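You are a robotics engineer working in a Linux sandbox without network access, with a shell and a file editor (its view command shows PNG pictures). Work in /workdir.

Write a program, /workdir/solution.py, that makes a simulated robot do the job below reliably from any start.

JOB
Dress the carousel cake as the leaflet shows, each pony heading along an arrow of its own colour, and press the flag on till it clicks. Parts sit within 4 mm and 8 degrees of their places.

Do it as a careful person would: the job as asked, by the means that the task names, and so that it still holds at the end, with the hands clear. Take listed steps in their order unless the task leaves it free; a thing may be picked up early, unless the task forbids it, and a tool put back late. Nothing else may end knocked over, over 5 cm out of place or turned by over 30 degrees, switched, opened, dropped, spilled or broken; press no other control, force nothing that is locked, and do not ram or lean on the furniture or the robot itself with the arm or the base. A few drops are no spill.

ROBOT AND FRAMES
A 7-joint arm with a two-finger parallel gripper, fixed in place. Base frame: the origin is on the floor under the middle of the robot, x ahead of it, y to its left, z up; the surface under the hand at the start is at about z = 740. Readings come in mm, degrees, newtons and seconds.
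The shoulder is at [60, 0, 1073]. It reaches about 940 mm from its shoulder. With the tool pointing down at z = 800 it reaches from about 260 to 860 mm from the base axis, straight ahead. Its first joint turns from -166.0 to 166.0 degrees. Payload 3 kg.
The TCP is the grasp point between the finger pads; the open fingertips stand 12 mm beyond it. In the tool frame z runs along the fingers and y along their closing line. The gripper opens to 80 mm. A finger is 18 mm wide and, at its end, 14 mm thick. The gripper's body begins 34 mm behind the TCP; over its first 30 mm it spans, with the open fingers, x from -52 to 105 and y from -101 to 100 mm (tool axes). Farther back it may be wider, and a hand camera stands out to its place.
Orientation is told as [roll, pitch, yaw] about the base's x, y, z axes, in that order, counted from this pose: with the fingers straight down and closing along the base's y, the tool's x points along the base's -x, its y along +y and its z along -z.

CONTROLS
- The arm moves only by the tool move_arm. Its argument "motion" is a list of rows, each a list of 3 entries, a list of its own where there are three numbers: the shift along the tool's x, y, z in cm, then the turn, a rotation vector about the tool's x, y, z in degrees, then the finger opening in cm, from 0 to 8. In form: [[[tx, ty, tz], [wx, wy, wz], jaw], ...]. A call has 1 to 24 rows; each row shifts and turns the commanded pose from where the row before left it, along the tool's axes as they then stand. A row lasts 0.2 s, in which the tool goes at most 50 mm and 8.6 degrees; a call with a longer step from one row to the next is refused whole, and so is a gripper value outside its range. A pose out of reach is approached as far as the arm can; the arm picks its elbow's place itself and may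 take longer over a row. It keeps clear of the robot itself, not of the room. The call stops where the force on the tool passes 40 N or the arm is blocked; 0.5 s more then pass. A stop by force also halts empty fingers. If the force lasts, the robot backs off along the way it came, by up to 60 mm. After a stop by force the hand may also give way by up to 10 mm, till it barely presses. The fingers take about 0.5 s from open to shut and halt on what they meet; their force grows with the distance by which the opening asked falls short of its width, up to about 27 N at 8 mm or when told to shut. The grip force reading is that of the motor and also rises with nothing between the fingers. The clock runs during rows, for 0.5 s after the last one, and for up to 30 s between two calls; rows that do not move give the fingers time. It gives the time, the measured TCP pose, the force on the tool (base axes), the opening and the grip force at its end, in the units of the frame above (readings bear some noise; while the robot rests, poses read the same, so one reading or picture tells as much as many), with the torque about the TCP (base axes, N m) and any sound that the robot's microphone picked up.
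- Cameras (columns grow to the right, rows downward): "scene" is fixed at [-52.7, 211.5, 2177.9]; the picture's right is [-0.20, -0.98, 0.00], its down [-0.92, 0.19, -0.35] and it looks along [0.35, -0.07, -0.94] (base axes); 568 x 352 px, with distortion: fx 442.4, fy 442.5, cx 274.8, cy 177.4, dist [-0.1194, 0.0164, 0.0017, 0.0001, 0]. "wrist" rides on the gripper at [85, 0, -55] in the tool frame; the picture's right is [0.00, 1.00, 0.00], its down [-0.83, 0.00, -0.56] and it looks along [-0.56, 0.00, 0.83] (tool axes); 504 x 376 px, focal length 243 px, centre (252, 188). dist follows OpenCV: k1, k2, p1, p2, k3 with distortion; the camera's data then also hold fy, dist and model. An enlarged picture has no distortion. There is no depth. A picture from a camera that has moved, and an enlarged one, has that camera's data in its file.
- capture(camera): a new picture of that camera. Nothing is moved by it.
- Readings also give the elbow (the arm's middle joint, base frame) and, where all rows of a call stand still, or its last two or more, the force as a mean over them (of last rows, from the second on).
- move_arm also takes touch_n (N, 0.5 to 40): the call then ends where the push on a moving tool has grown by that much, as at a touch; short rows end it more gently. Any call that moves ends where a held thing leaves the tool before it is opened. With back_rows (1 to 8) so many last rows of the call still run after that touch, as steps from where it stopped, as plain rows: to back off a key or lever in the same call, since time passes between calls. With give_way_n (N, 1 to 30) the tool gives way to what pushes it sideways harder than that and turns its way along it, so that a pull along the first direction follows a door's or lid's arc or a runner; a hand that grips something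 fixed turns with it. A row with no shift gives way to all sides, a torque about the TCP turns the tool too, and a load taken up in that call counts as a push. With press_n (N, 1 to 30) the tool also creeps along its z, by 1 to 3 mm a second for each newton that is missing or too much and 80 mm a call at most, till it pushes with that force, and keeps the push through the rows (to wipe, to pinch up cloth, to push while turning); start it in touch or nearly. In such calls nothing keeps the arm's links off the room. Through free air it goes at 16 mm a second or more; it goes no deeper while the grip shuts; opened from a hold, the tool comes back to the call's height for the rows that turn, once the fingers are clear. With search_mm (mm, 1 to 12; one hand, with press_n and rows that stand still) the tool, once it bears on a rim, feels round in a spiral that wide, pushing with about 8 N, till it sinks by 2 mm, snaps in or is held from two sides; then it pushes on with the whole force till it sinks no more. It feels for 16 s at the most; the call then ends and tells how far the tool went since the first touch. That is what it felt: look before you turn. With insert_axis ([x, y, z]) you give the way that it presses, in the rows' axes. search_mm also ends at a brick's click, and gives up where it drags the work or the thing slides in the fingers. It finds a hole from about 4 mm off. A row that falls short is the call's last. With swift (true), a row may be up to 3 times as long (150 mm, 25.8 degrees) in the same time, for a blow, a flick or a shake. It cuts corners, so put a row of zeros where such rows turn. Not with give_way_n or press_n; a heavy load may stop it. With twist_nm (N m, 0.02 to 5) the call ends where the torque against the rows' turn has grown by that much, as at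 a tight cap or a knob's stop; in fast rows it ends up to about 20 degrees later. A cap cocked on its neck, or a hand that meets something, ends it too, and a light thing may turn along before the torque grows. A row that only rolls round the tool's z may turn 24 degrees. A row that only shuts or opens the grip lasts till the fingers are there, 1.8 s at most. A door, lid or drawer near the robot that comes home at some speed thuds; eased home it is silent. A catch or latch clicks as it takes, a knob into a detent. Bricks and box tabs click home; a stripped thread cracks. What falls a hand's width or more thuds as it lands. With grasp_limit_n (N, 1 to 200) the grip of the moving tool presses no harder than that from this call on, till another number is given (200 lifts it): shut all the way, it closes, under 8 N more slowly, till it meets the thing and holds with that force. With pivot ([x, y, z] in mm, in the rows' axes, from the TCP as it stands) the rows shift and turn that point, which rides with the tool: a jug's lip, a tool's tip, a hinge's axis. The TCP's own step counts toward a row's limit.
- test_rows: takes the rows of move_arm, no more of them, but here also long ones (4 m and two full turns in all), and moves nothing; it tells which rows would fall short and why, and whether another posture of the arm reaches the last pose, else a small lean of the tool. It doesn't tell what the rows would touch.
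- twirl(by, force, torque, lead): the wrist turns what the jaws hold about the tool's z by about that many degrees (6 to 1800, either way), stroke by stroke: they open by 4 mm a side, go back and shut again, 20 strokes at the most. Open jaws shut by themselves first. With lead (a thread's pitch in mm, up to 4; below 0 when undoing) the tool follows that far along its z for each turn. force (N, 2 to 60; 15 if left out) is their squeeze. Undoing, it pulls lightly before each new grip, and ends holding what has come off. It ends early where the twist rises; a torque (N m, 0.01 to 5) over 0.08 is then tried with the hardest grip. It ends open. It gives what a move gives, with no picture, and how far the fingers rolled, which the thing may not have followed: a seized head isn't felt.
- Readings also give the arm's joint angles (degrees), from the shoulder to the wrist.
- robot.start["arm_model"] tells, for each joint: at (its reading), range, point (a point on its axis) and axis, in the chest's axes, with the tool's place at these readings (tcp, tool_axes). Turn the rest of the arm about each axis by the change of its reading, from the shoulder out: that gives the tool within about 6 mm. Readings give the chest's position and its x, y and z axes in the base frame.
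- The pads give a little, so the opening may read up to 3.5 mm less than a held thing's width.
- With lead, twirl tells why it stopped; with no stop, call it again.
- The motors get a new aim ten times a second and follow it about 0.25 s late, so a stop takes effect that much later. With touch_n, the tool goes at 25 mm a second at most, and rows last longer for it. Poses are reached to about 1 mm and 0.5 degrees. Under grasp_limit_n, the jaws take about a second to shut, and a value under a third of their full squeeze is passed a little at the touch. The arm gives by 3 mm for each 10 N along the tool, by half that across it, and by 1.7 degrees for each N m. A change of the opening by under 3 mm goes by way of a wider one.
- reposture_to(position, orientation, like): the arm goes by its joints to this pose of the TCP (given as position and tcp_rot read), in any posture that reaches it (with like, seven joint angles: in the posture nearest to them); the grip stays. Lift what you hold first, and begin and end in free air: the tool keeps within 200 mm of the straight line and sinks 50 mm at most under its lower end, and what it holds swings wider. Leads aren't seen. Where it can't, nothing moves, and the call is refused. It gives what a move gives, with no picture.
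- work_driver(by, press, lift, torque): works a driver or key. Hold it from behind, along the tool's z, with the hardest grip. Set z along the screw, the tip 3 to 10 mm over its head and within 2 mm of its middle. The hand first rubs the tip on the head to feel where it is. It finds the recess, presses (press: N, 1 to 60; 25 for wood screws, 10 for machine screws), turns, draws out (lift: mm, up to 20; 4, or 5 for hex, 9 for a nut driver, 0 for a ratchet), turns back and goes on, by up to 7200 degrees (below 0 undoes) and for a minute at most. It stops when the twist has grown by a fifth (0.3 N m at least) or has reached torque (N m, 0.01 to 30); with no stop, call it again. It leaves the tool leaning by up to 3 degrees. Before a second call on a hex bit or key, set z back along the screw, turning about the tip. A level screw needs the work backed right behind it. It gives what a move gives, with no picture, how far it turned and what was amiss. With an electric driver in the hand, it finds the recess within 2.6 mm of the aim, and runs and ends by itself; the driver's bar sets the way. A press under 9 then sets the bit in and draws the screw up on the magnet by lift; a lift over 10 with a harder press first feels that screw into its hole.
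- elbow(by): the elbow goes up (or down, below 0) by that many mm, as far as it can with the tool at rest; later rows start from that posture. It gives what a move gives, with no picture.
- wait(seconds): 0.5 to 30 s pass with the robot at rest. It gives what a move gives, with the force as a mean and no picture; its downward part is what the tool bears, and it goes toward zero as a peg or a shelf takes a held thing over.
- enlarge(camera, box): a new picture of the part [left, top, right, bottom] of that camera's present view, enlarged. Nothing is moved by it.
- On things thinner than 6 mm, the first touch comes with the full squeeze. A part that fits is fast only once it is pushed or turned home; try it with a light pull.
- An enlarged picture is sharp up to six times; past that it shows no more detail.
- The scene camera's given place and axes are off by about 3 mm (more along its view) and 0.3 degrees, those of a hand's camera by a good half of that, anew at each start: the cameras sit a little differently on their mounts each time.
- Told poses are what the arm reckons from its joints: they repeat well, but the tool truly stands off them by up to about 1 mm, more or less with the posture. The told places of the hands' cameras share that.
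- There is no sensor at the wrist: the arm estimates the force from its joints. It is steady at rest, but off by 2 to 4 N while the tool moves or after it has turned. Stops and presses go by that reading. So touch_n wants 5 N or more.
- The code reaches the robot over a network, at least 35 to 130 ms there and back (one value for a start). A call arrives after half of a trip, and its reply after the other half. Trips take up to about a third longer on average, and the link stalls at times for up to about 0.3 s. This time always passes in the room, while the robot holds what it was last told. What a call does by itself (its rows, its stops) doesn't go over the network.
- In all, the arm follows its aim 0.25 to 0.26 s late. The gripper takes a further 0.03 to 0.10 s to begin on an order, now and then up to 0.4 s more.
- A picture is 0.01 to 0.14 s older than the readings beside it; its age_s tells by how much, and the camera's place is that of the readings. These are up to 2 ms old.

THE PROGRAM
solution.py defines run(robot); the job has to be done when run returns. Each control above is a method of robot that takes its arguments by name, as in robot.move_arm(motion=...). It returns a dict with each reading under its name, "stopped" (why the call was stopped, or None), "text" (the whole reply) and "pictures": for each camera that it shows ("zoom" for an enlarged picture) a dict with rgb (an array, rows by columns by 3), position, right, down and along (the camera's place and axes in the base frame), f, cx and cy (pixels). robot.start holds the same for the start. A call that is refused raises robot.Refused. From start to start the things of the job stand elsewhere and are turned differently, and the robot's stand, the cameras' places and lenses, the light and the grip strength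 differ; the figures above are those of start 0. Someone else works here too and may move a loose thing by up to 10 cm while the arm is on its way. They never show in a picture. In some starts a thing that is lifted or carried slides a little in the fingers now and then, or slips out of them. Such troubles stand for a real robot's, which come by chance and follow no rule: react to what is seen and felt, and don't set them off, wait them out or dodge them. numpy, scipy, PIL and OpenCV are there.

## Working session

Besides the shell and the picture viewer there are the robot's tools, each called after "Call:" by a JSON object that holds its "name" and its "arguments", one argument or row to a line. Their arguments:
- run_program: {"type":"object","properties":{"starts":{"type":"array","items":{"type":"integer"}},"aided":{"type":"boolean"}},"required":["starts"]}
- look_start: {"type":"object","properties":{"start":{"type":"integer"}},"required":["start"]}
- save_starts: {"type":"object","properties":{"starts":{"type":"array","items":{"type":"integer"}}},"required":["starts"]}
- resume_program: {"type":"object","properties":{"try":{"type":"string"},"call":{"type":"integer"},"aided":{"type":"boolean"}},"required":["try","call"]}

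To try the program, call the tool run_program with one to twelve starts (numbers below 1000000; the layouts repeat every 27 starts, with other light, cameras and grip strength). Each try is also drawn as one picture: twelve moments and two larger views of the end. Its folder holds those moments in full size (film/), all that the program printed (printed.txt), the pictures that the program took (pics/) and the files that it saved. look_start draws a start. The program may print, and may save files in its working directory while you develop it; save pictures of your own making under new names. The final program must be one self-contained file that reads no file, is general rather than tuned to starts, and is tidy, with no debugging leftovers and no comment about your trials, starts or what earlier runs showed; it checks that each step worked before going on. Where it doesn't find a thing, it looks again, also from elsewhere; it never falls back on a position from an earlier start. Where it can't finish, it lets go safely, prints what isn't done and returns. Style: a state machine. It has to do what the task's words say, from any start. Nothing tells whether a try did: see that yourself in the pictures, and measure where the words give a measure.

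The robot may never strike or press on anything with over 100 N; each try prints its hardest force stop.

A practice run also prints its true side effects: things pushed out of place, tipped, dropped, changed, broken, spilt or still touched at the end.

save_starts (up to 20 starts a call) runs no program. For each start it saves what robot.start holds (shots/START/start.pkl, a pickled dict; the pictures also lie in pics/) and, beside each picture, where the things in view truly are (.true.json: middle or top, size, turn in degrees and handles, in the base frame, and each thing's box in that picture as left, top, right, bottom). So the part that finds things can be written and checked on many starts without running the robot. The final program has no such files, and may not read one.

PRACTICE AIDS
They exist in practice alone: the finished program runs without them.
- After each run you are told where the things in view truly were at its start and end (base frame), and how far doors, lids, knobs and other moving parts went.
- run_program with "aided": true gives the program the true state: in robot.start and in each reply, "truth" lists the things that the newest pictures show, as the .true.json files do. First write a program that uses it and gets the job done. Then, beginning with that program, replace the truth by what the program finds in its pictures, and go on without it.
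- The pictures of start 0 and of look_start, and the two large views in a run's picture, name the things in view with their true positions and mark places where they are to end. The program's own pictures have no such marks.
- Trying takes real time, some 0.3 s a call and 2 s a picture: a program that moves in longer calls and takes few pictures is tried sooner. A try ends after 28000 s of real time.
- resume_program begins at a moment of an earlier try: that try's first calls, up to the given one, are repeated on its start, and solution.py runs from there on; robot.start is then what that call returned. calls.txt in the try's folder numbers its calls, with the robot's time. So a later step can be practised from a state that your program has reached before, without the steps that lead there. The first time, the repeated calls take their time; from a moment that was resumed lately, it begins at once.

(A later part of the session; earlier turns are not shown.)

Call:
{"name": "run_program", "arguments": {
  "starts": [152,153,154,155,156,157,158,159,160,161,162,163]
}}

```text
start 152: the program ran to its end; ended at 751 s after 419 calls; force stops 0; side effects: none; picture: runs/032_start152/film.png
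truly, at the start (base frame, mm): iced cake middle [276.0, 382.0, 791.0], turned -45.0 degrees; blue pony biscuit middle [62.0, 589.0, 782.0], turned -45.0 degrees; yellow pony biscuit middle [57.0, 707.0, 782.0], turned 135.0 degrees; pink pony biscuit middle [118.0, 646.0, 782.0], turned 135.0 degrees; blue pony biscuit middle [0.0, 651.0, 782.0], turned -45.0 degrees; yellow pony biscuit middle [5.0, 532.0, 782.0], turned -45.0 degrees; candy stick middle [57.0, 481.0, 819.0], turned -45.0 degrees; candy stick middle [113.0, 537.0, 819.0], turned -45.0 degrees; candy stick middle [170.0, 594.0, 819.0], turned -45.0 degrees; candy stick middle [96.0, 442.0, 819.0], turned -45.0 degrees; candy stick middle [152.0, 499.0, 819.0], turned -45.0 degrees; candy stick middle [209.0, 555.0, 819.0], turned -45.0 degrees; centre pole middle [466.0, 315.0, 863.0], turned -45.0 degrees; striped canopy middle [530.0, 170.0, 788.0], turned -45.0 degrees; wooden bead middle [327.0, 129.0, 762.0], turned -54.0 degrees; pennant flag middle [411.0, 92.0, 786.0], turned 68.0 degrees
truly, at the end (base frame, mm): iced cake middle [276.0, 382.0, 791.0], turned -45.0 degrees; pink pony biscuit middle [208.0, 401.0, 846.0], turned -105.0 degrees; blue pony biscuit middle [227.0, 332.0, 846.0], turned -45.0 degrees; yellow pony biscuit middle [294.0, 314.0, 846.0], turned 15.0 degrees; candy stick middle [208.0, 363.0, 871.0], turned -47.0 degrees; candy stick middle [257.0, 314.0, 871.0], turned -77.0 degrees; striped canopy middle [276.0, 382.0, 958.0], turned 15.0 degrees; wooden bead middle [277.0, 382.0, 1004.0], turned -54.0 degrees; pennant flag middle [287.0, 372.0, 1049.0], turned -45.0 degrees
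The carousel is dressed and the flag has clicked.

start 153: the program ran to its end; ended at 983 s after 540 calls; force stops 0; side effects: none; picture: runs/032_start153/film.png
truly, at the start (base frame, mm): iced cake middle [276.0, 523.0, 791.0], turned -45.0 degrees; pink pony biscuit middle [-56.0, 735.0, 782.0], turned -45.0 degrees; blue pony biscuit middle [62.0, 730.0, 782.0], turned -45.0 degrees; yellow pony biscuit middle [57.0, 849.0, 782.0], turned 135.0 degrees; pink pony biscuit middle [118.0, 787.0, 782.0], turned 135.0 degrees; blue pony biscuit middle [0.0, 792.0, 782.0], turned -45.0 degrees; yellow pony biscuit middle [5.0, 674.0, 782.0], turned -45.0 degrees; candy stick middle [57.0, 622.0, 819.0], turned -45.0 degrees; candy stick middle [113.0, 679.0, 819.0], turned -45.0 degrees; candy stick middle [170.0, 735.0, 819.0], turned -45.0 degrees; candy stick middle [96.0, 583.0, 819.0], turned -45.0 degrees; candy stick middle [152.0, 640.0, 819.0], turned -45.0 degrees; candy stick middle [209.0, 696.0, 819.0], turned -45.0 degrees; centre pole middle [466.0, 456.0, 863.0], turned -45.0 degrees; striped canopy middle [530.0, 311.0, 788.0], turned -45.0 degrees; wooden bead middle [347.0, 298.0, 762.0], turned 33.0 degrees
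truly, at the end (base frame, mm): iced cake middle [276.0, 523.0, 791.0], turned -45.0 degrees; pink pony biscuit middle [208.0, 541.0, 846.0], turned -105.0 degrees; blue pony biscuit middle [226.0, 473.0, 846.0], turned -45.0 degrees; yellow pony biscuit middle [293.0, 456.0, 846.0], turned 15.0 degrees; candy stick middle [208.0, 505.0, 871.0], turned -86.0 degrees; candy stick middle [258.0, 456.0, 871.0], turned -46.0 degrees; striped canopy middle [277.0, 523.0, 958.0], turned -45.0 degrees; wooden bead middle [276.0, 524.0, 1004.0], turned 79.0 degrees; pennant flag middle [287.0, 513.0, 1049.0], turned -45.0 degrees
The blue pony stopped 11 mm short of its seat.
The pink pony stopped 10 mm short of its seat.
The pink pony stopped 8 mm short of its seat.
LIFT, stick: the part has slid too far to be carried
The carousel is dressed and the flag has clicked.

start 154: the program ran to its end; ended at 930 s after 514 calls; force stops 0; side effects: none; picture: runs/032_start154/film.png
truly, at the start (base frame, mm): iced cake middle [347.0, 523.0, 791.0], turned -45.0 degrees; pink pony biscuit middle [14.0, 735.0, 782.0], turned -45.0 degrees; blue pony biscuit middle [132.0, 730.0, 782.0], turned -45.0 degrees; yellow pony biscuit middle [127.0, 849.0, 782.0], turned 135.0 degrees; pink pony biscuit middle [189.0, 787.0, 782.0], turned 135.0 degrees; blue pony biscuit middle [71.0, 792.0, 782.0], turned -45.0 degrees; yellow pony biscuit middle [76.0, 674.0, 782.0], turned -45.0 degrees; candy stick middle [127.0, 622.0, 819.0], turned -45.0 degrees; candy stick middle [184.0, 679.0, 819.0], turned -45.0 degrees; candy stick middle [241.0, 735.0, 819.0], turned -45.0 degrees; candy stick middle [223.0, 640.0, 819.0], turned -45.0 degrees; candy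 stick middle [279.0, 696.0, 819.0], turned -45.0 degrees; centre pole middle [537.0, 456.0, 863.0], turned -45.0 degrees; striped canopy middle [586.0, 258.0, 788.0], turned 157.0 degrees; wooden bead middle [547.0, 498.0, 762.0], turned 115.0 degrees; pennant flag middle [455.0, 396.0, 786.0], turned 9.0 degrees
truly, at the end (base frame, mm): iced cake middle [347.0, 523.0, 791.0], turned -45.0 degrees; pink pony biscuit middle [279.0, 542.0, 846.0], turned -105.0 degrees; blue pony biscuit middle [297.0, 474.0, 846.0], turned -45.0 degrees; yellow pony biscuit middle [364.0, 455.0, 846.0], turned 15.0 degrees; candy stick middle [279.0, 505.0, 871.0], turned -77.0 degrees; candy stick middle [328.0, 456.0, 871.0], turned -47.0 degrees; striped canopy middle [347.0, 522.0, 958.0], turned -165.0 degrees; wooden bead middle [347.0, 522.0, 1004.0], turned 114.0 degrees; pennant flag middle [349.0, 508.0, 1049.0], turned -82.0 degrees
LIFT, pink pony: the part has slid too far to be carried
The carousel is dressed and the flag has clicked.

start 155: the program ran to its end; ended at 826 s after 480 calls; force stops 0; side effects: none; picture: runs/032_start155/film.png
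truly, at the start (base frame, mm): iced cake middle [415.0, 175.0, 791.0], turned -90.0 degrees; pink pony biscuit middle [330.0, 560.0, 782.0], turned -90.0 degrees; blue pony biscuit middle [410.0, 473.0, 782.0], turned -90.0 degrees; yellow pony biscuit middle [490.0, 560.0, 782.0], turned 90.0 degrees; pink pony biscuit middle [490.0, 473.0, 782.0], turned 90.0 degrees; blue pony biscuit middle [410.0, 560.0, 782.0], turned -90.0 degrees; yellow pony biscuit middle [330.0, 473.0, 782.0], turned -90.0 degrees; candy stick middle [330.0, 400.0, 819.0], turned -90.0 degrees; candy stick middle [410.0, 400.0, 819.0], turned -90.0 degrees; candy stick middle [490.0, 400.0, 819.0], turned -90.0 degrees; candy stick middle [330.0, 345.0, 819.0], turned -90.0 degrees; candy stick middle [410.0, 345.0, 819.0], turned -90.0 degrees; candy stick middle [490.0, 345.0, 819.0], turned -90.0 degrees; centre pole middle [502.0, -7.0, 863.0], turned -90.0 degrees; striped canopy middle [455.0, -181.0, 788.0], turned 176.0 degrees; wooden bead middle [581.0, 154.0, 750.0], turned -64.0 degrees
truly, at the end (base frame, mm): iced cake middle [415.0, 175.0, 791.0], turned -90.0 degrees; pink pony biscuit middle [380.0, 236.0, 846.0], turned -150.0 degrees; blue pony biscuit middle [345.0, 175.0, 846.0], turned -90.0 degrees; yellow pony biscuit middle [380.0, 115.0, 846.0], turned -30.0 degrees; pink pony biscuit middle [450.0, 115.0, 846.0], turned 30.0 degrees; blue pony biscuit middle [486.0, 175.0, 846.0], turned 90.0 degrees; candy stick middle [354.0, 210.0, 871.0], turned -92.0 degrees; candy stick middle [415.0, 105.0, 871.0], turned -153.0 degrees; candy stick middle [354.0, 140.0, 871.0], turned -92.0 degrees; candy stick middle [476.0, 140.0, 871.0], turned -130.0 degrees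; centre pole middle [415.0, 174.0, 915.0], turned -60.0 degrees; striped canopy middle [415.0, 174.0, 958.0], turned -150.0 degrees; wooden bead middle [415.0, 175.0, 1004.0], turned -129.0 degrees; pennant flag middle [415.0, 159.0, 1049.0], turned -90.0 degrees
The blue pony stopped 3 mm short of its seat.
LIFT, canopy: the part has slid too far to be carried
The carousel is dressed and the flag has clicked.

start 156: the program ran to its end; ended at 817 s after 446 calls; force stops 0; side effects: none; picture: runs/032_start156/film.png
truly, at the start (base frame, mm): iced cake middle [346.0, 453.0, 791.0], turned -45.0 degrees; pink pony biscuit middle [14.0, 665.0, 782.0], turned -45.0 degrees; blue pony biscuit middle [132.0, 660.0, 782.0], turned -45.0 degrees; yellow pony biscuit middle [127.0, 778.0, 782.0], turned 135.0 degrees; pink pony biscuit middle [189.0, 716.0, 782.0], turned 135.0 degrees; blue pony biscuit middle [71.0, 721.0, 782.0], turned -45.0 degrees; yellow pony biscuit middle [76.0, 603.0, 782.0], turned -45.0 degrees; candy stick middle [127.0, 552.0, 819.0], turned -45.0 degrees; candy stick middle [184.0, 608.0, 819.0], turned -45.0 degrees; candy stick middle [240.0, 665.0, 819.0], turned -45.0 degrees; candy stick middle [166.0, 513.0, 819.0], turned -45.0 degrees; candy stick middle [223.0, 569.0, 819.0], turned -45.0 degrees; candy stick middle [279.0, 626.0, 819.0], turned -45.0 degrees; centre pole middle [537.0, 385.0, 863.0], turned -45.0 degrees; striped canopy middle [636.0, 164.0, 788.0], turned -165.0 degrees; wooden bead middle [477.0, 351.0, 762.0], turned -1.0 degrees
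truly, at the end (base frame, mm): iced cake middle [347.0, 453.0, 791.0], turned -45.0 degrees; pink pony biscuit middle [278.0, 471.0, 846.0], turned -105.0 degrees; yellow pony biscuit middle [329.0, 521.0, 846.0], turned -165.0 degrees; blue pony biscuit middle [297.0, 403.0, 846.0], turned -45.0 degrees; yellow pony biscuit middle [365.0, 385.0, 846.0], turned 15.0 degrees; candy stick middle [297.0, 502.0, 871.0], turned -79.0 degrees; candy stick middle [328.0, 385.0, 871.0], turned -81.0 degrees; candy stick middle [279.0, 435.0, 871.0], turned -80.0 degrees; striped canopy middle [346.0, 454.0, 958.0], turned -105.0 degrees; wooden bead middle [346.0, 453.0, 1004.0], turned 54.0 degrees; pennant flag middle [358.0, 443.0, 1049.0], turned -41.0 degrees
The carousel is dressed and the flag has clicked.

start 157: the program ran to its end; ended at 843 s after 498 calls; force stops 0; side effects: none; picture: runs/032_start157/film.png
truly, at the start (base frame, mm): iced cake middle [515.0, 175.0, 791.0], turned -90.0 degrees; pink pony biscuit middle [430.0, 560.0, 782.0], turned -90.0 degrees; blue pony biscuit middle [510.0, 473.0, 782.0], turned -90.0 degrees; yellow pony biscuit middle [590.0, 560.0, 782.0], turned 90.0 degrees; pink pony biscuit middle [590.0, 473.0, 782.0], turned 90.0 degrees; blue pony biscuit middle [510.0, 560.0, 782.0], turned -90.0 degrees; yellow pony biscuit middle [430.0, 473.0, 782.0], turned -90.0 degrees; candy stick middle [430.0, 400.0, 819.0], turned -90.0 degrees; candy stick middle [510.0, 400.0, 819.0], turned -90.0 degrees; candy stick middle [590.0, 400.0, 819.0], turned -90.0 degrees; candy stick middle [430.0, 345.0, 819.0], turned -90.0 degrees; candy stick middle [510.0, 345.0, 819.0], turned -90.0 degrees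; candy stick middle [590.0, 345.0, 819.0], turned -90.0 degrees; centre pole middle [602.0, -7.0, 863.0], turned -90.0 degrees; striped canopy middle [545.0, -155.0, 788.0], turned -90.0 degrees; wooden bead middle [392.0, -85.0, 762.0], turned 86.0 degrees
truly, at the end (base frame, mm): iced cake middle [515.0, 175.0, 791.0], turned -90.0 degrees; pink pony biscuit middle [480.0, 236.0, 846.0], turned -150.0 degrees; blue pony biscuit middle [585.0, 174.0, 846.0], turned 90.0 degrees; pink pony biscuit middle [550.0, 114.0, 846.0], turned 30.0 degrees; blue pony biscuit middle [445.0, 174.0, 846.0], turned -90.0 degrees; yellow pony biscuit middle [479.0, 114.0, 846.0], turned -30.0 degrees; candy stick middle [454.0, 140.0, 871.0], turned -125.0 degrees; candy stick middle [455.0, 210.0, 871.0], turned -95.0 degrees; candy stick middle [576.0, 140.0, 871.0], turned -116.0 degrees; candy stick middle [515.0, 105.0, 871.0], turned -93.0 degrees; centre pole middle [515.0, 175.0, 915.0], turned -60.0 degrees; striped canopy middle [515.0, 175.0, 958.0], turned -90.0 degrees; wooden bead middle [516.0, 175.0, 1004.0], turned 144.0 degrees; pennant flag middle [515.0, 160.0, 1049.0], turned -90.0 degrees
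LIFT, pink pony: the part has slid too far to be carried
The yellow pony stopped 3 mm short of its seat.
GRASP, bead: the fingers did not close on the part
APPROACH, bead: the part has been moved
The carousel is dressed and the flag has clicked.

start 158: the program ran to its end; ended at 840 s after 453 calls; force stops 0; side effects: none; picture: runs/032_start158/film.png
truly, at the start (base frame, mm): iced cake middle [382.0, 488.0, 791.0], turned -45.0 degrees; pink pony biscuit middle [50.0, 700.0, 782.0], turned -45.0 degrees; blue pony biscuit middle [168.0, 695.0, 782.0], turned -45.0 degrees; yellow pony biscuit middle [163.0, 813.0, 782.0], turned 135.0 degrees; pink pony biscuit middle [224.0, 752.0, 782.0], turned 135.0 degrees; blue pony biscuit middle [106.0, 757.0, 782.0], turned -45.0 degrees; yellow pony biscuit middle [111.0, 638.0, 782.0], turned -45.0 degrees; candy stick middle [163.0, 587.0, 819.0], turned -45.0 degrees; candy stick middle [219.0, 643.0, 819.0], turned -45.0 degrees; candy stick middle [276.0, 700.0, 819.0], turned -45.0 degrees; candy stick middle [202.0, 548.0, 819.0], turned -45.0 degrees; candy stick middle [258.0, 605.0, 819.0], turned -45.0 degrees; candy stick middle [315.0, 661.0, 819.0], turned -45.0 degrees; centre pole middle [572.0, 421.0, 863.0], turned -45.0 degrees; striped canopy middle [672.0, 205.0, 788.0], turned -148.0 degrees; wooden bead middle [453.0, 320.0, 762.0], turned 137.0 degrees
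truly, at the end (base frame, mm): iced cake middle [382.0, 488.0, 791.0], turned -45.0 degrees; pink pony biscuit middle [314.0, 506.0, 846.0], turned -105.0 degrees; blue pony biscuit middle [332.0, 438.0, 846.0], turned -45.0 degrees; yellow pony biscuit middle [400.0, 420.0, 846.0], turned 15.0 degrees; candy stick middle [364.0, 421.0, 871.0], turned -45.0 degrees; candy stick middle [314.0, 469.0, 871.0], turned -17.0 degrees; striped canopy middle [382.0, 489.0, 958.0], turned -105.0 degrees; wooden bead middle [382.0, 488.0, 1004.0], turned 171.0 degrees; pennant flag middle [393.0, 478.0, 1049.0], turned -45.0 degrees
The carousel is dressed and the flag has clicked.

start 159: the program ran to its end; ended at 897 s after 487 calls; force stops 0; side effects: none; picture: runs/032_start159/film.png
truly, at the start (base frame, mm): iced cake middle [346.0, 523.0, 791.0], turned -45.0 degrees; pink pony biscuit middle [14.0, 735.0, 782.0], turned -45.0 degrees; blue pony biscuit middle [132.0, 730.0, 782.0], turned -45.0 degrees; yellow pony biscuit middle [127.0, 849.0, 782.0], turned 135.0 degrees; pink pony biscuit middle [189.0, 787.0, 782.0], turned 135.0 degrees; blue pony biscuit middle [71.0, 792.0, 782.0], turned -45.0 degrees; yellow pony biscuit middle [76.0, 674.0, 782.0], turned -45.0 degrees; candy stick middle [127.0, 622.0, 819.0], turned -45.0 degrees; candy stick middle [184.0, 679.0, 819.0], turned -45.0 degrees; candy stick middle [240.0, 735.0, 819.0], turned -45.0 degrees; candy stick middle [166.0, 583.0, 819.0], turned -45.0 degrees; candy stick middle [223.0, 640.0, 819.0], turned -45.0 degrees; candy stick middle [279.0, 696.0, 819.0], turned -45.0 degrees; centre pole middle [537.0, 456.0, 863.0], turned -45.0 degrees; striped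 canopy middle [601.0, 311.0, 788.0], turned -45.0 degrees; wooden bead middle [443.0, 354.0, 762.0], turned -96.0 degrees
truly, at the end (base frame, mm): iced cake middle [346.0, 523.0, 791.0], turned -45.0 degrees; pink pony biscuit middle [279.0, 542.0, 846.0], turned -105.0 degrees; blue pony biscuit middle [297.0, 474.0, 846.0], turned -45.0 degrees; yellow pony biscuit middle [365.0, 456.0, 846.0], turned 15.0 degrees; candy stick middle [328.0, 456.0, 871.0], turned -77.0 degrees; candy stick middle [278.0, 505.0, 871.0], turned -50.0 degrees; striped canopy middle [346.0, 524.0, 958.0], turned 15.0 degrees; wooden bead middle [346.0, 523.0, 1004.0], turned -84.0 degrees; pennant flag middle [357.0, 513.0, 1049.0], turned -45.0 degrees
LIFT, stick: the part has slid too far to be carried
The carousel is dressed and the flag has clicked.

start 160: the program ran to its end; ended at 821 s after 476 calls; force stops 0; side effects: none; picture: runs/032_start160/film.png
truly, at the start (base frame, mm): iced cake middle [415.0, 125.0, 791.0], turned -90.0 degrees; pink pony biscuit middle [330.0, 510.0, 782.0], turned -90.0 degrees; blue pony biscuit middle [410.0, 423.0, 782.0], turned -90.0 degrees; yellow pony biscuit middle [490.0, 510.0, 782.0], turned 90.0 degrees; pink pony biscuit middle [490.0, 423.0, 782.0], turned 90.0 degrees; blue pony biscuit middle [410.0, 510.0, 782.0], turned -90.0 degrees; yellow pony biscuit middle [330.0, 423.0, 782.0], turned -90.0 degrees; candy stick middle [330.0, 350.0, 819.0], turned -90.0 degrees; candy stick middle [410.0, 350.0, 819.0], turned -90.0 degrees; candy stick middle [490.0, 350.0, 819.0], turned -90.0 degrees; candy stick middle [330.0, 295.0, 819.0], turned -90.0 degrees; candy stick middle [410.0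, 295.0, 819.0], turned -90.0 degrees; candy stick middle [490.0, 295.0, 819.0], turned -90.0 degrees; centre pole middle [502.0, -57.0, 863.0], turned -90.0 degrees; striped canopy middle [421.0, -259.0, 788.0], turned -2.0 degrees; wooden bead middle [415.0, -27.0, 762.0], turned -7.0 degrees
truly, at the end (base frame, mm): iced cake middle [415.0, 125.0, 791.0], turned -90.0 degrees; pink pony biscuit middle [380.0, 186.0, 846.0], turned -150.0 degrees; blue pony biscuit middle [345.0, 125.0, 846.0], turned -90.0 degrees; yellow pony biscuit middle [381.0, 65.0, 846.0], turned -30.0 degrees; pink pony biscuit middle [449.0, 65.0, 846.0], turned 30.0 degrees; candy stick middle [354.0, 160.0, 871.0], turned -92.0 degrees; candy stick middle [415.0, 55.0, 871.0], turned -123.0 degrees; candy stick middle [354.0, 90.0, 871.0], turned -124.0 degrees; candy stick middle [475.0, 90.0, 871.0], turned -123.0 degrees; centre pole middle [415.0, 125.0, 915.0], turned -60.0 degrees; striped canopy middle [415.0, 125.0, 958.0], turned 30.0 degrees; wooden bead middle [415.0, 126.0, 1004.0], turned 37.0 degrees; pennant flag middle [415.0, 110.0, 1049.0], turned -90.0 degrees
The carousel is dressed and the flag has clicked.

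start 161: the program ran to its end; ended at 757 s after 430 calls; force stops 0; side effects: none; picture: runs/032_start161/film.png
truly, at the start (base frame, mm): iced cake middle [515.0, 175.0, 791.0], turned -90.0 degrees; pink pony biscuit middle [430.0, 560.0, 782.0], turned -90.0 degrees; blue pony biscuit middle [510.0, 473.0, 782.0], turned -90.0 degrees; yellow pony biscuit middle [590.0, 560.0, 782.0], turned 90.0 degrees; pink pony biscuit middle [590.0, 473.0, 782.0], turned 90.0 degrees; blue pony biscuit middle [510.0, 560.0, 782.0], turned -90.0 degrees; yellow pony biscuit middle [430.0, 473.0, 782.0], turned -90.0 degrees; candy stick middle [430.0, 400.0, 819.0], turned -90.0 degrees; candy stick middle [510.0, 400.0, 819.0], turned -90.0 degrees; candy stick middle [590.0, 400.0, 819.0], turned -90.0 degrees; candy stick middle [430.0, 345.0, 819.0], turned -90.0 degrees; candy stick middle [510.0, 345.0, 819.0], turned -90.0 degrees; candy stick middle [590.0, 345.0, 819.0], turned -90.0 degrees; centre pole middle [602.0, -7.0, 863.0], turned -90.0 degrees; striped canopy middle [464.0, -176.0, 788.0], turned 90.0 degrees; wooden bead middle [476.0, -24.0, 762.0], turned 105.0 degrees
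truly, at the end (base frame, mm): iced cake middle [515.0, 175.0, 791.0], turned -90.0 degrees; pink pony biscuit middle [480.0, 236.0, 846.0], turned -150.0 degrees; blue pony biscuit middle [445.0, 175.0, 846.0], turned -90.0 degrees; yellow pony biscuit middle [480.0, 114.0, 846.0], turned -30.0 degrees; candy stick middle [454.0, 210.0, 871.0], turned -94.0 degrees; candy stick middle [455.0, 140.0, 871.0], turned -126.0 degrees; striped canopy middle [515.0, 176.0, 958.0], turned 90.0 degrees; wooden bead middle [515.0, 175.0, 1004.0], turned 151.0 degrees; pennant flag middle [515.0, 160.0, 1049.0], turned -90.0 degrees
The carousel is dressed and the flag has clicked.

start 162: the program ran to its end; ended at 784 s after 440 calls; force stops 0; side effects: none; picture: runs/032_start162/film.png
truly, at the start (base frame, mm): iced cake middle [415.0, 125.0, 791.0], turned -90.0 degrees; pink pony biscuit middle [330.0, 510.0, 782.0], turned -90.0 degrees; blue pony biscuit middle [410.0, 423.0, 782.0], turned -90.0 degrees; yellow pony biscuit middle [490.0, 510.0, 782.0], turned 90.0 degrees; pink pony biscuit middle [490.0, 423.0, 782.0], turned 90.0 degrees; blue pony biscuit middle [410.0, 510.0, 782.0], turned -90.0 degrees; yellow pony biscuit middle [330.0, 423.0, 782.0], turned -90.0 degrees; candy stick middle [330.0, 350.0, 819.0], turned -90.0 degrees; candy stick middle [410.0, 350.0, 819.0], turned -90.0 degrees; candy stick middle [490.0, 350.0, 819.0], turned -90.0 degrees; candy stick middle [330.0, 295.0, 819.0], turned -90.0 degrees; candy stick middle [410.0, 295.0, 819.0], turned -90.0 degrees; candy stick middle [490.0, 295.0, 819.0], turned -90.0 degrees; centre pole middle [502.0, -57.0, 863.0], turned -90.0 degrees; striped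 canopy middle [419.0, -235.0, 788.0], turned 76.0 degrees; wooden bead middle [404.0, -85.0, 762.0], turned 99.0 degrees
truly, at the end (base frame, mm): iced cake middle [415.0, 125.0, 791.0], turned -90.0 degrees; pink pony biscuit middle [380.0, 185.0, 846.0], turned -150.0 degrees; blue pony biscuit middle [345.0, 125.0, 846.0], turned -90.0 degrees; yellow pony biscuit middle [381.0, 64.0, 846.0], turned -30.0 degrees; pink pony biscuit middle [450.0, 64.0, 846.0], turned 30.0 degrees; candy stick middle [354.0, 90.0, 871.0], turned -64.0 degrees; candy stick middle [354.0, 160.0, 871.0], turned -125.0 degrees; candy stick middle [415.0, 55.0, 871.0], turned -153.0 degrees; striped canopy middle [416.0, 125.0, 958.0], turned 90.0 degrees; wooden bead middle [415.0, 125.0, 1004.0], turned 95.0 degrees; pennant flag middle [415.0, 110.0, 1049.0], turned -90.0 degrees
The carousel is dressed and the flag has clicked.

start 163: the program ran to its end; ended at 815 s after 496 calls; force stops 0; side effects: none; picture: runs/032_start163/film.png
truly, at the start (base frame, mm): iced cake middle [515.0, 175.0, 791.0], turned -90.0 degrees; pink pony biscuit middle [430.0, 560.0, 782.0], turned -90.0 degrees; blue pony biscuit middle [510.0, 473.0, 782.0], turned -90.0 degrees; yellow pony biscuit middle [590.0, 560.0, 782.0], turned 90.0 degrees; pink pony biscuit middle [590.0, 473.0, 782.0], turned 90.0 degrees; blue pony biscuit middle [510.0, 560.0, 782.0], turned -90.0 degrees; yellow pony biscuit middle [430.0, 473.0, 782.0], turned -90.0 degrees; candy stick middle [430.0, 400.0, 819.0], turned -90.0 degrees; candy stick middle [510.0, 400.0, 819.0], turned -90.0 degrees; candy stick middle [590.0, 400.0, 819.0], turned -90.0 degrees; candy stick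 middle [430.0, 345.0, 819.0], turned -90.0 degrees; candy stick middle [510.0, 345.0, 819.0], turned -90.0 degrees; candy stick middle [590.0, 345.0, 819.0], turned -90.0 degrees; centre pole middle [602.0, -7.0, 863.0], turned -90.0 degrees; striped canopy middle [545.0, -155.0, 788.0], turned -90.0 degrees; wooden bead middle [678.0, 174.0, 750.0], turned 154.0 degrees
truly, at the end (base frame, mm): iced cake middle [515.0, 175.0, 791.0], turned -90.0 degrees; pink pony biscuit middle [480.0, 235.0, 846.0], turned -150.0 degrees; yellow pony biscuit middle [550.0, 236.0, 846.0], turned 150.0 degrees; blue pony biscuit middle [446.0, 174.0, 846.0], turned -90.0 degrees; yellow pony biscuit middle [480.0, 114.0, 846.0], turned -30.0 degrees; candy stick middle [515.0, 245.0, 871.0], turned -95.0 degrees; candy stick middle [454.0, 210.0, 871.0], turned -93.0 degrees; candy stick middle [454.0, 140.0, 871.0], turned -94.0 degrees; striped canopy middle [515.0, 174.0, 958.0], turned -90.0 degrees; wooden bead middle [514.0, 174.0, 1004.0], turned 107.0 degrees; pennant flag middle [515.0, 159.0, 1049.0], turned -90.0 degrees
CALIBRATE, no part: the cake is not where it was seen
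CALIBRATE, no part: the cake is not where it was seen
CALIBRATE, no part: the cake is not where it was seen
The carousel is dressed and the flag has clicked.
```

```bash
cd /workdir; md5sum solution.py core.py; cp solution.py good_032.py; wc -l solution.py src/*.py; ls runs | tail -15
```

```text
b669e857764fe7f88d6e627ebaaee48a  solution.py
b669e857764fe7f88d6e627ebaaee48a  core.py
  2123 solution.py
   147 src/a_geometry.py
   376 src/b_planning.py
   134 src/c_arm.py
   158 src/d1_pictures.py
   168 src/d2_models.py
   145 src/d3_fitting.py
    92 src/d4_measuring.py
   163 src/d5_finding.py
   206 src/e1_transfers.py
   116 src/e2_kit.py
   418 src/e3_job.py
  4246 total
029_start150
030_start141
031_start141
032_start152
032_start153
032_start154
032_start155
032_start156
032_start157
032_start158
032_start159
032_start160
032_start161
032_start162
032_start163
```

```bash
cd /workdir; cat src/e1_transfers.py
```

```text
# ----------------------------------------------------------------------------------------------
# How each part is taken and set down
# ----------------------------------------------------------------------------------------------
ASKEW = 5.0
SHORT_LIFT = 45.0
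ALL_ROUND = range(0, 360, 30)
ROUND_KINDS = ('pole', 'stick', 'bead')


def grip(x, z, yaw, pitch, penalty=0.0):
    """A pose of the tool in a part's frame, with the cost of using it."""
    return tool_pose((x, 0, z), yaw, pitch), penalty


class Handling:
    """How a kind of part is handled.

    width is its size between the pads and opening that of the fingers round it; lifts are the rises at the pick and at
    the seat, depth is how far it sinks into its seat, and slide is how far it may slip and still be held safely.
    Spare grips are for places where the usual ones do not fit; tilt is the most from which the part rights itself.
    """

    def __init__(self, grips, spins, width, opening, lifts, depth, slide, spare_grips=(), tilt=ASKEW):
        self.grips, self.spare_grips, self.spins = grips, spare_grips, spins
        self.width, self.opening = width, opening
        self.lifts, self.depth, self.slide, self.tilt = lifts, depth, slide, tilt


HANDLING = {
    'pole': Handling([grip(0, 198, 0, 0)], ALL_ROUND, 8, 30, (110, 75), HOLE_DEPTH, 14),
    'stick': Handling([grip(0, 115, 0, 0), grip(0, 123, 0, 0, 2), grip(0, 123, 0, -15, 8)], ALL_ROUND, 10, 30,
                      (160, 150), HOLE_DEPTH, 12),
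    'pony': Handling([grip(-17, 43, 180, 27), grip(16, 47, 0, 27), grip(-19, 42, 180, 21, 3), grip(18, 47, 0, 22, 3)],
                     [0], 8, 22, (160, 190), TAB_DEPTH, 8,
                     [grip(x, z, yaw, pitch, 3) for x, z in ((-14, 40), (14, 46)) for yaw in (0, 180)
                      for pitch in (-16, 0, 16)]),
    'canopy': Handling([grip(0, 73.5, yaw, 0) for yaw in (0, 30)], range(0, 360, 60), 26, 52, (215, 110), 60, 5,
                       [grip(0, 73.5, yaw, pitch, 6) for yaw in (0, 30) for pitch in (-18, 18)]),
    'bead': Handling([grip(0, 16 + min(abs(pitch) / 15, 2), 0, pitch, abs(pitch) / 6)
                      for pitch in (0, 15, -15, 30, -30, 45)],
                     range(0, 360, 15), 25, 42, (120, 80), BEAD_DEPTH, 5,
                     [grip(0, 18, 7.5, pitch, 4 + abs(pitch) / 6) for pitch in (0, 8, -8, 22, -22, 38, -40, 52)], 15),
    'flag': Handling([grip(0, z, yaw + skew, pitch, abs(pitch) / 6 + abs(skew) / 10 + (z - 40) / 6) for z in (40, 52)
                      for yaw in (0, 180) for skew in (0, 20, -20) for pitch in (0, 15, -15, 30, -30)],
                     [0], 4, 24, (120, 70), 12, 9,
                     [grip(0, 73, yaw, 0, 10) for yaw in range(0, 360, 15)]
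                     + [grip(0, 73.4, yaw, pitch, 13) for yaw in (90, 270) for pitch in (-15, 15)]),
}


def centred_in_fingers(kind, held):
    """How a part, given in the tool's frame, lies once the pads have closed on it."""
    if kind == 'pony':
        turn = np.cross(held[:3, 1], (0, np.sign(held[1, 1]), 0))
    else:
        turn = np.cross(held[:3, 2], unit(held[:3, 2] * (1, 0, 1)))
    result = pose(axes=rotation(np.degrees(turn))) @ held
    result[1, 3] = 0
    return result


class Part:
    """A part of the kit; its frame is None while it is not known where it is."""

    def __init__(self, name, label, frame=None):
        self.name, self.label, self.kind, self.frame = name, label, kind_of(label), frame
        self.seated, self.moves, self.mishaps = False, 0, 0

    def at(self, frame):
        return Part(self.name, self.label, frame)


class Transfer:
    """A way to take a part from where it is to a seat, with one grip."""

    def __init__(self, part, pick, place, cost, ignore):
        self.part, self.pick, self.place, self.cost, self.ignore = part, pick, place, cost, ignore
        self.seat = place.goal @ inverse(pick.goal) @ part.frame


def ways_to(planner, part, frames, grips, lift, ignore):
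    """For each grip, the approaches to the part as it would stand in any of these frames."""
    goals = [frame @ tool for frame in frames for tool, _ in grips]
    found = planner.approaches(goals, lift, HANDLING[part.kind].opening, ignore)
    return [[way for way in found if way.index % len(grips) == index] for index in range(len(grips))]


def transfers(planner, part, seats, ignore=(), tight=False):
    """The best transfer of a part to each seat that it can get to, cheapest first; seats are (frame, penalty).

    In a tight place the spare grips are tried too, and the part is lifted less before it is carried off.
    """
    handling = HANDLING[part.kind]
    grips = [*handling.grips, *handling.spare_grips] if tight else handling.grips
    ignore = [part.name, *ignore]
    picks = ways_to(planner, part, [frame for frame, _ in spun(part.frame, handling.spins)], grips,
                    SHORT_LIFT if tight and part.kind in LOOSE_KINDS else handling.lifts[0], ignore)
    usable = [index for index, ways in enumerate(picks) if ways]
    if not usable or not seats:
        return []
    grips, picks = [grips[index] for index in usable], [picks[index] for index in usable]
    places = ways_to(planner, part, [frame for frame, _ in seats], grips, handling.lifts[1], ignore)
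    best = {}
    for (_, penalty), pick_ways, place_ways in zip(grips, picks, places):
        for pick, place in itertools.product(pick_ways, place_ways):
            seat = place.index // len(grips)
            cost = pick.cost + place.cost + penalty + seats[seat][1] + np.abs(pick.hover - place.hover).max() / 60
            if seat not in best or cost < best[seat].cost:
                best[seat] = Transfer(part, pick, place, cost, ignore)
    return sorted(best.values(), key=lambda transfer: transfer.cost)


def best_transfer(planner, part, seats, ignore=(), tight=False):
    return next(iter(transfers(planner, part, seats, ignore, tight)), None)


def spun(frame, spins, penalty=0.0):
    return [(frame @ upright((0, 0, 0), spin), penalty) for spin in spins]


def pony_seat(cake, index):
    return cake @ upright(heading(60.0 * index) * RING_RADIUS + UP * (CAKE_HEIGHT - TAB_DEPTH), 60 * index + 90)


def stick_seat(cake, index):
    return cake @ pose(heading(60.0 * index + 30) * RING_RADIUS + UP * (CAKE_HEIGHT - HOLE_DEPTH))


def axis_seat(cake, kind):
    """Where the parts on the cake's axis belong."""
    pole = CAKE_HEIGHT - HOLE_DEPTH
    bead = pole + POLE_LENGTH - BEAD_DEPTH
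    heights = {'pole': pole, 'tip': pole + POLE_LENGTH, 'canopy': bead - CANOPY_HEIGHT, 'bead': bead,
               'flag': bead + BEAD_HEIGHT}
    return cake @ upright(UP * heights[kind], -90)


def pony_transfer(planner, cake, ponies, free_arrows, free_slots):
    """The next move of a pony: onto an arrow of its colour, or else into a rack slot from which it can get there."""
    def onto(pony, arrows, ignore=()):
        return best_transfer(planner, pony, [(pony_seat(cake, index), 0.0) for index in arrows], ignore)

    def cost_of(transfer):
        return 60.0 if transfer is None else transfer.cost

    names, share = [pony.name for pony in ponies], {}
    for colour in ARROW_TINTS:
        herd = [pony for pony in ponies if pony.label == f'{colour} pony']
        arrows = [index for index in free_arrows if ARROW_COLOURS[index] == colour]
        costs = {(pony, index): cost_of(onto(pony, [index], names)) for pony in herd for index in arrows}
        pairings = [list(zip(order, places)) for order in itertools.permutations(herd)
                    for places in itertools.permutations(arrows)]
        share.update(min(pairings, key=lambda pairs: sum(costs[pair] for pair in pairs)))
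    direct = min((onto(pony, [index]) for pony, index in share.items()), key=cost_of, default=None)
    if direct is not None:
        return direct
    best = None
    for (pony, index), slot, spin in itertools.product(share.items(), free_slots, (0, 180)):
        seat = slot @ upright((0, 0, 0), spin)
        onward = onto(pony.at(seat), [index])
        relay = onward and best_transfer(planner, pony, [(seat, onward.cost)], tight=True)
        if relay and (best is None or relay.cost < best.cost):
            best = relay
    return best


def finishing_transfer(planner, cake, part, tight=False):
    """The transfer of the pole, canopy, bead or flag to the cake's axis, turned as the leaflet shows if it can be."""
    seat = axis_seat(cake, part.kind)
    if part.kind == 'flag':
        seats = spun(seat, [0]) + spun(seat, [180], 8.0) + spun(seat, [60, 120, 240, 300], 15.0)
    else:
        seats = spun(seat, range(0, 360, 60 if part.kind == 'canopy' else 30))
    return best_transfer(planner, part, seats, ['pole'] if part.kind == 'canopy' else [], tight)


def cost_when_built(planner, cake, part):
    """What the last move of the bead or the flag will cost once the carousel stands beside it."""
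    stays = ('furniture', 'cake', 'stand', 'flag')
    later = planner.imagining({name: shape for name, shape in planner.things.items() if name in stays})
    for kind in ('pole', 'canopy'):
        later.put(kind, kind, axis_seat(cake, kind))
    for index in range(6):
        later.put(f'pony {index}', 'pony', pony_seat(cake, index))
        later.put(f'stick {index}', 'stick', stick_seat(cake, index))
    transfer = finishing_transfer(later, cake, part)
    return np.inf if transfer is None else transfer.cost


def parking_transfer(planner, cake, part, limit):
    """A move of the bead or the flag to open board that costs less than the limit, or None."""
    grid = itertools.product(range(-110, 91, 25), range(-410, -209, 25), [0.0])
    spots = transform(planner.board, np.array(list(grid)))
    room = ball_gap(balls(spots + UP * 10, 0)[:, None], planner.obstacles([part.name]))
    open_spots = ((room > 42) & (np.linalg.norm(spots - place_of(cake), axis=1) > 235)
                  & (np.linalg.norm(spots - place_of(part.frame), axis=1) > 50))
    comfort = np.minimum(room, 70) - 0.2 * np.abs(np.linalg.norm(spots[:, :2], axis=1) - 520)
    ranked = spots[open_spots][np.argsort(-comfort[open_spots])[:16:2]]
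    for tight, chosen in itertools.product((False, True), batches(ranked, 5)):
        seats = [(upright(spot, yaw), 0.0) for spot in chosen for yaw in range(0, 360, 45)]
        for transfer in transfers(planner, part, seats, tight=tight)[:6]:
            if transfer.cost < limit and cost_when_built(planner, cake, part.at(transfer.seat)) < min(limit, 25):
                return transfer
    return None
```

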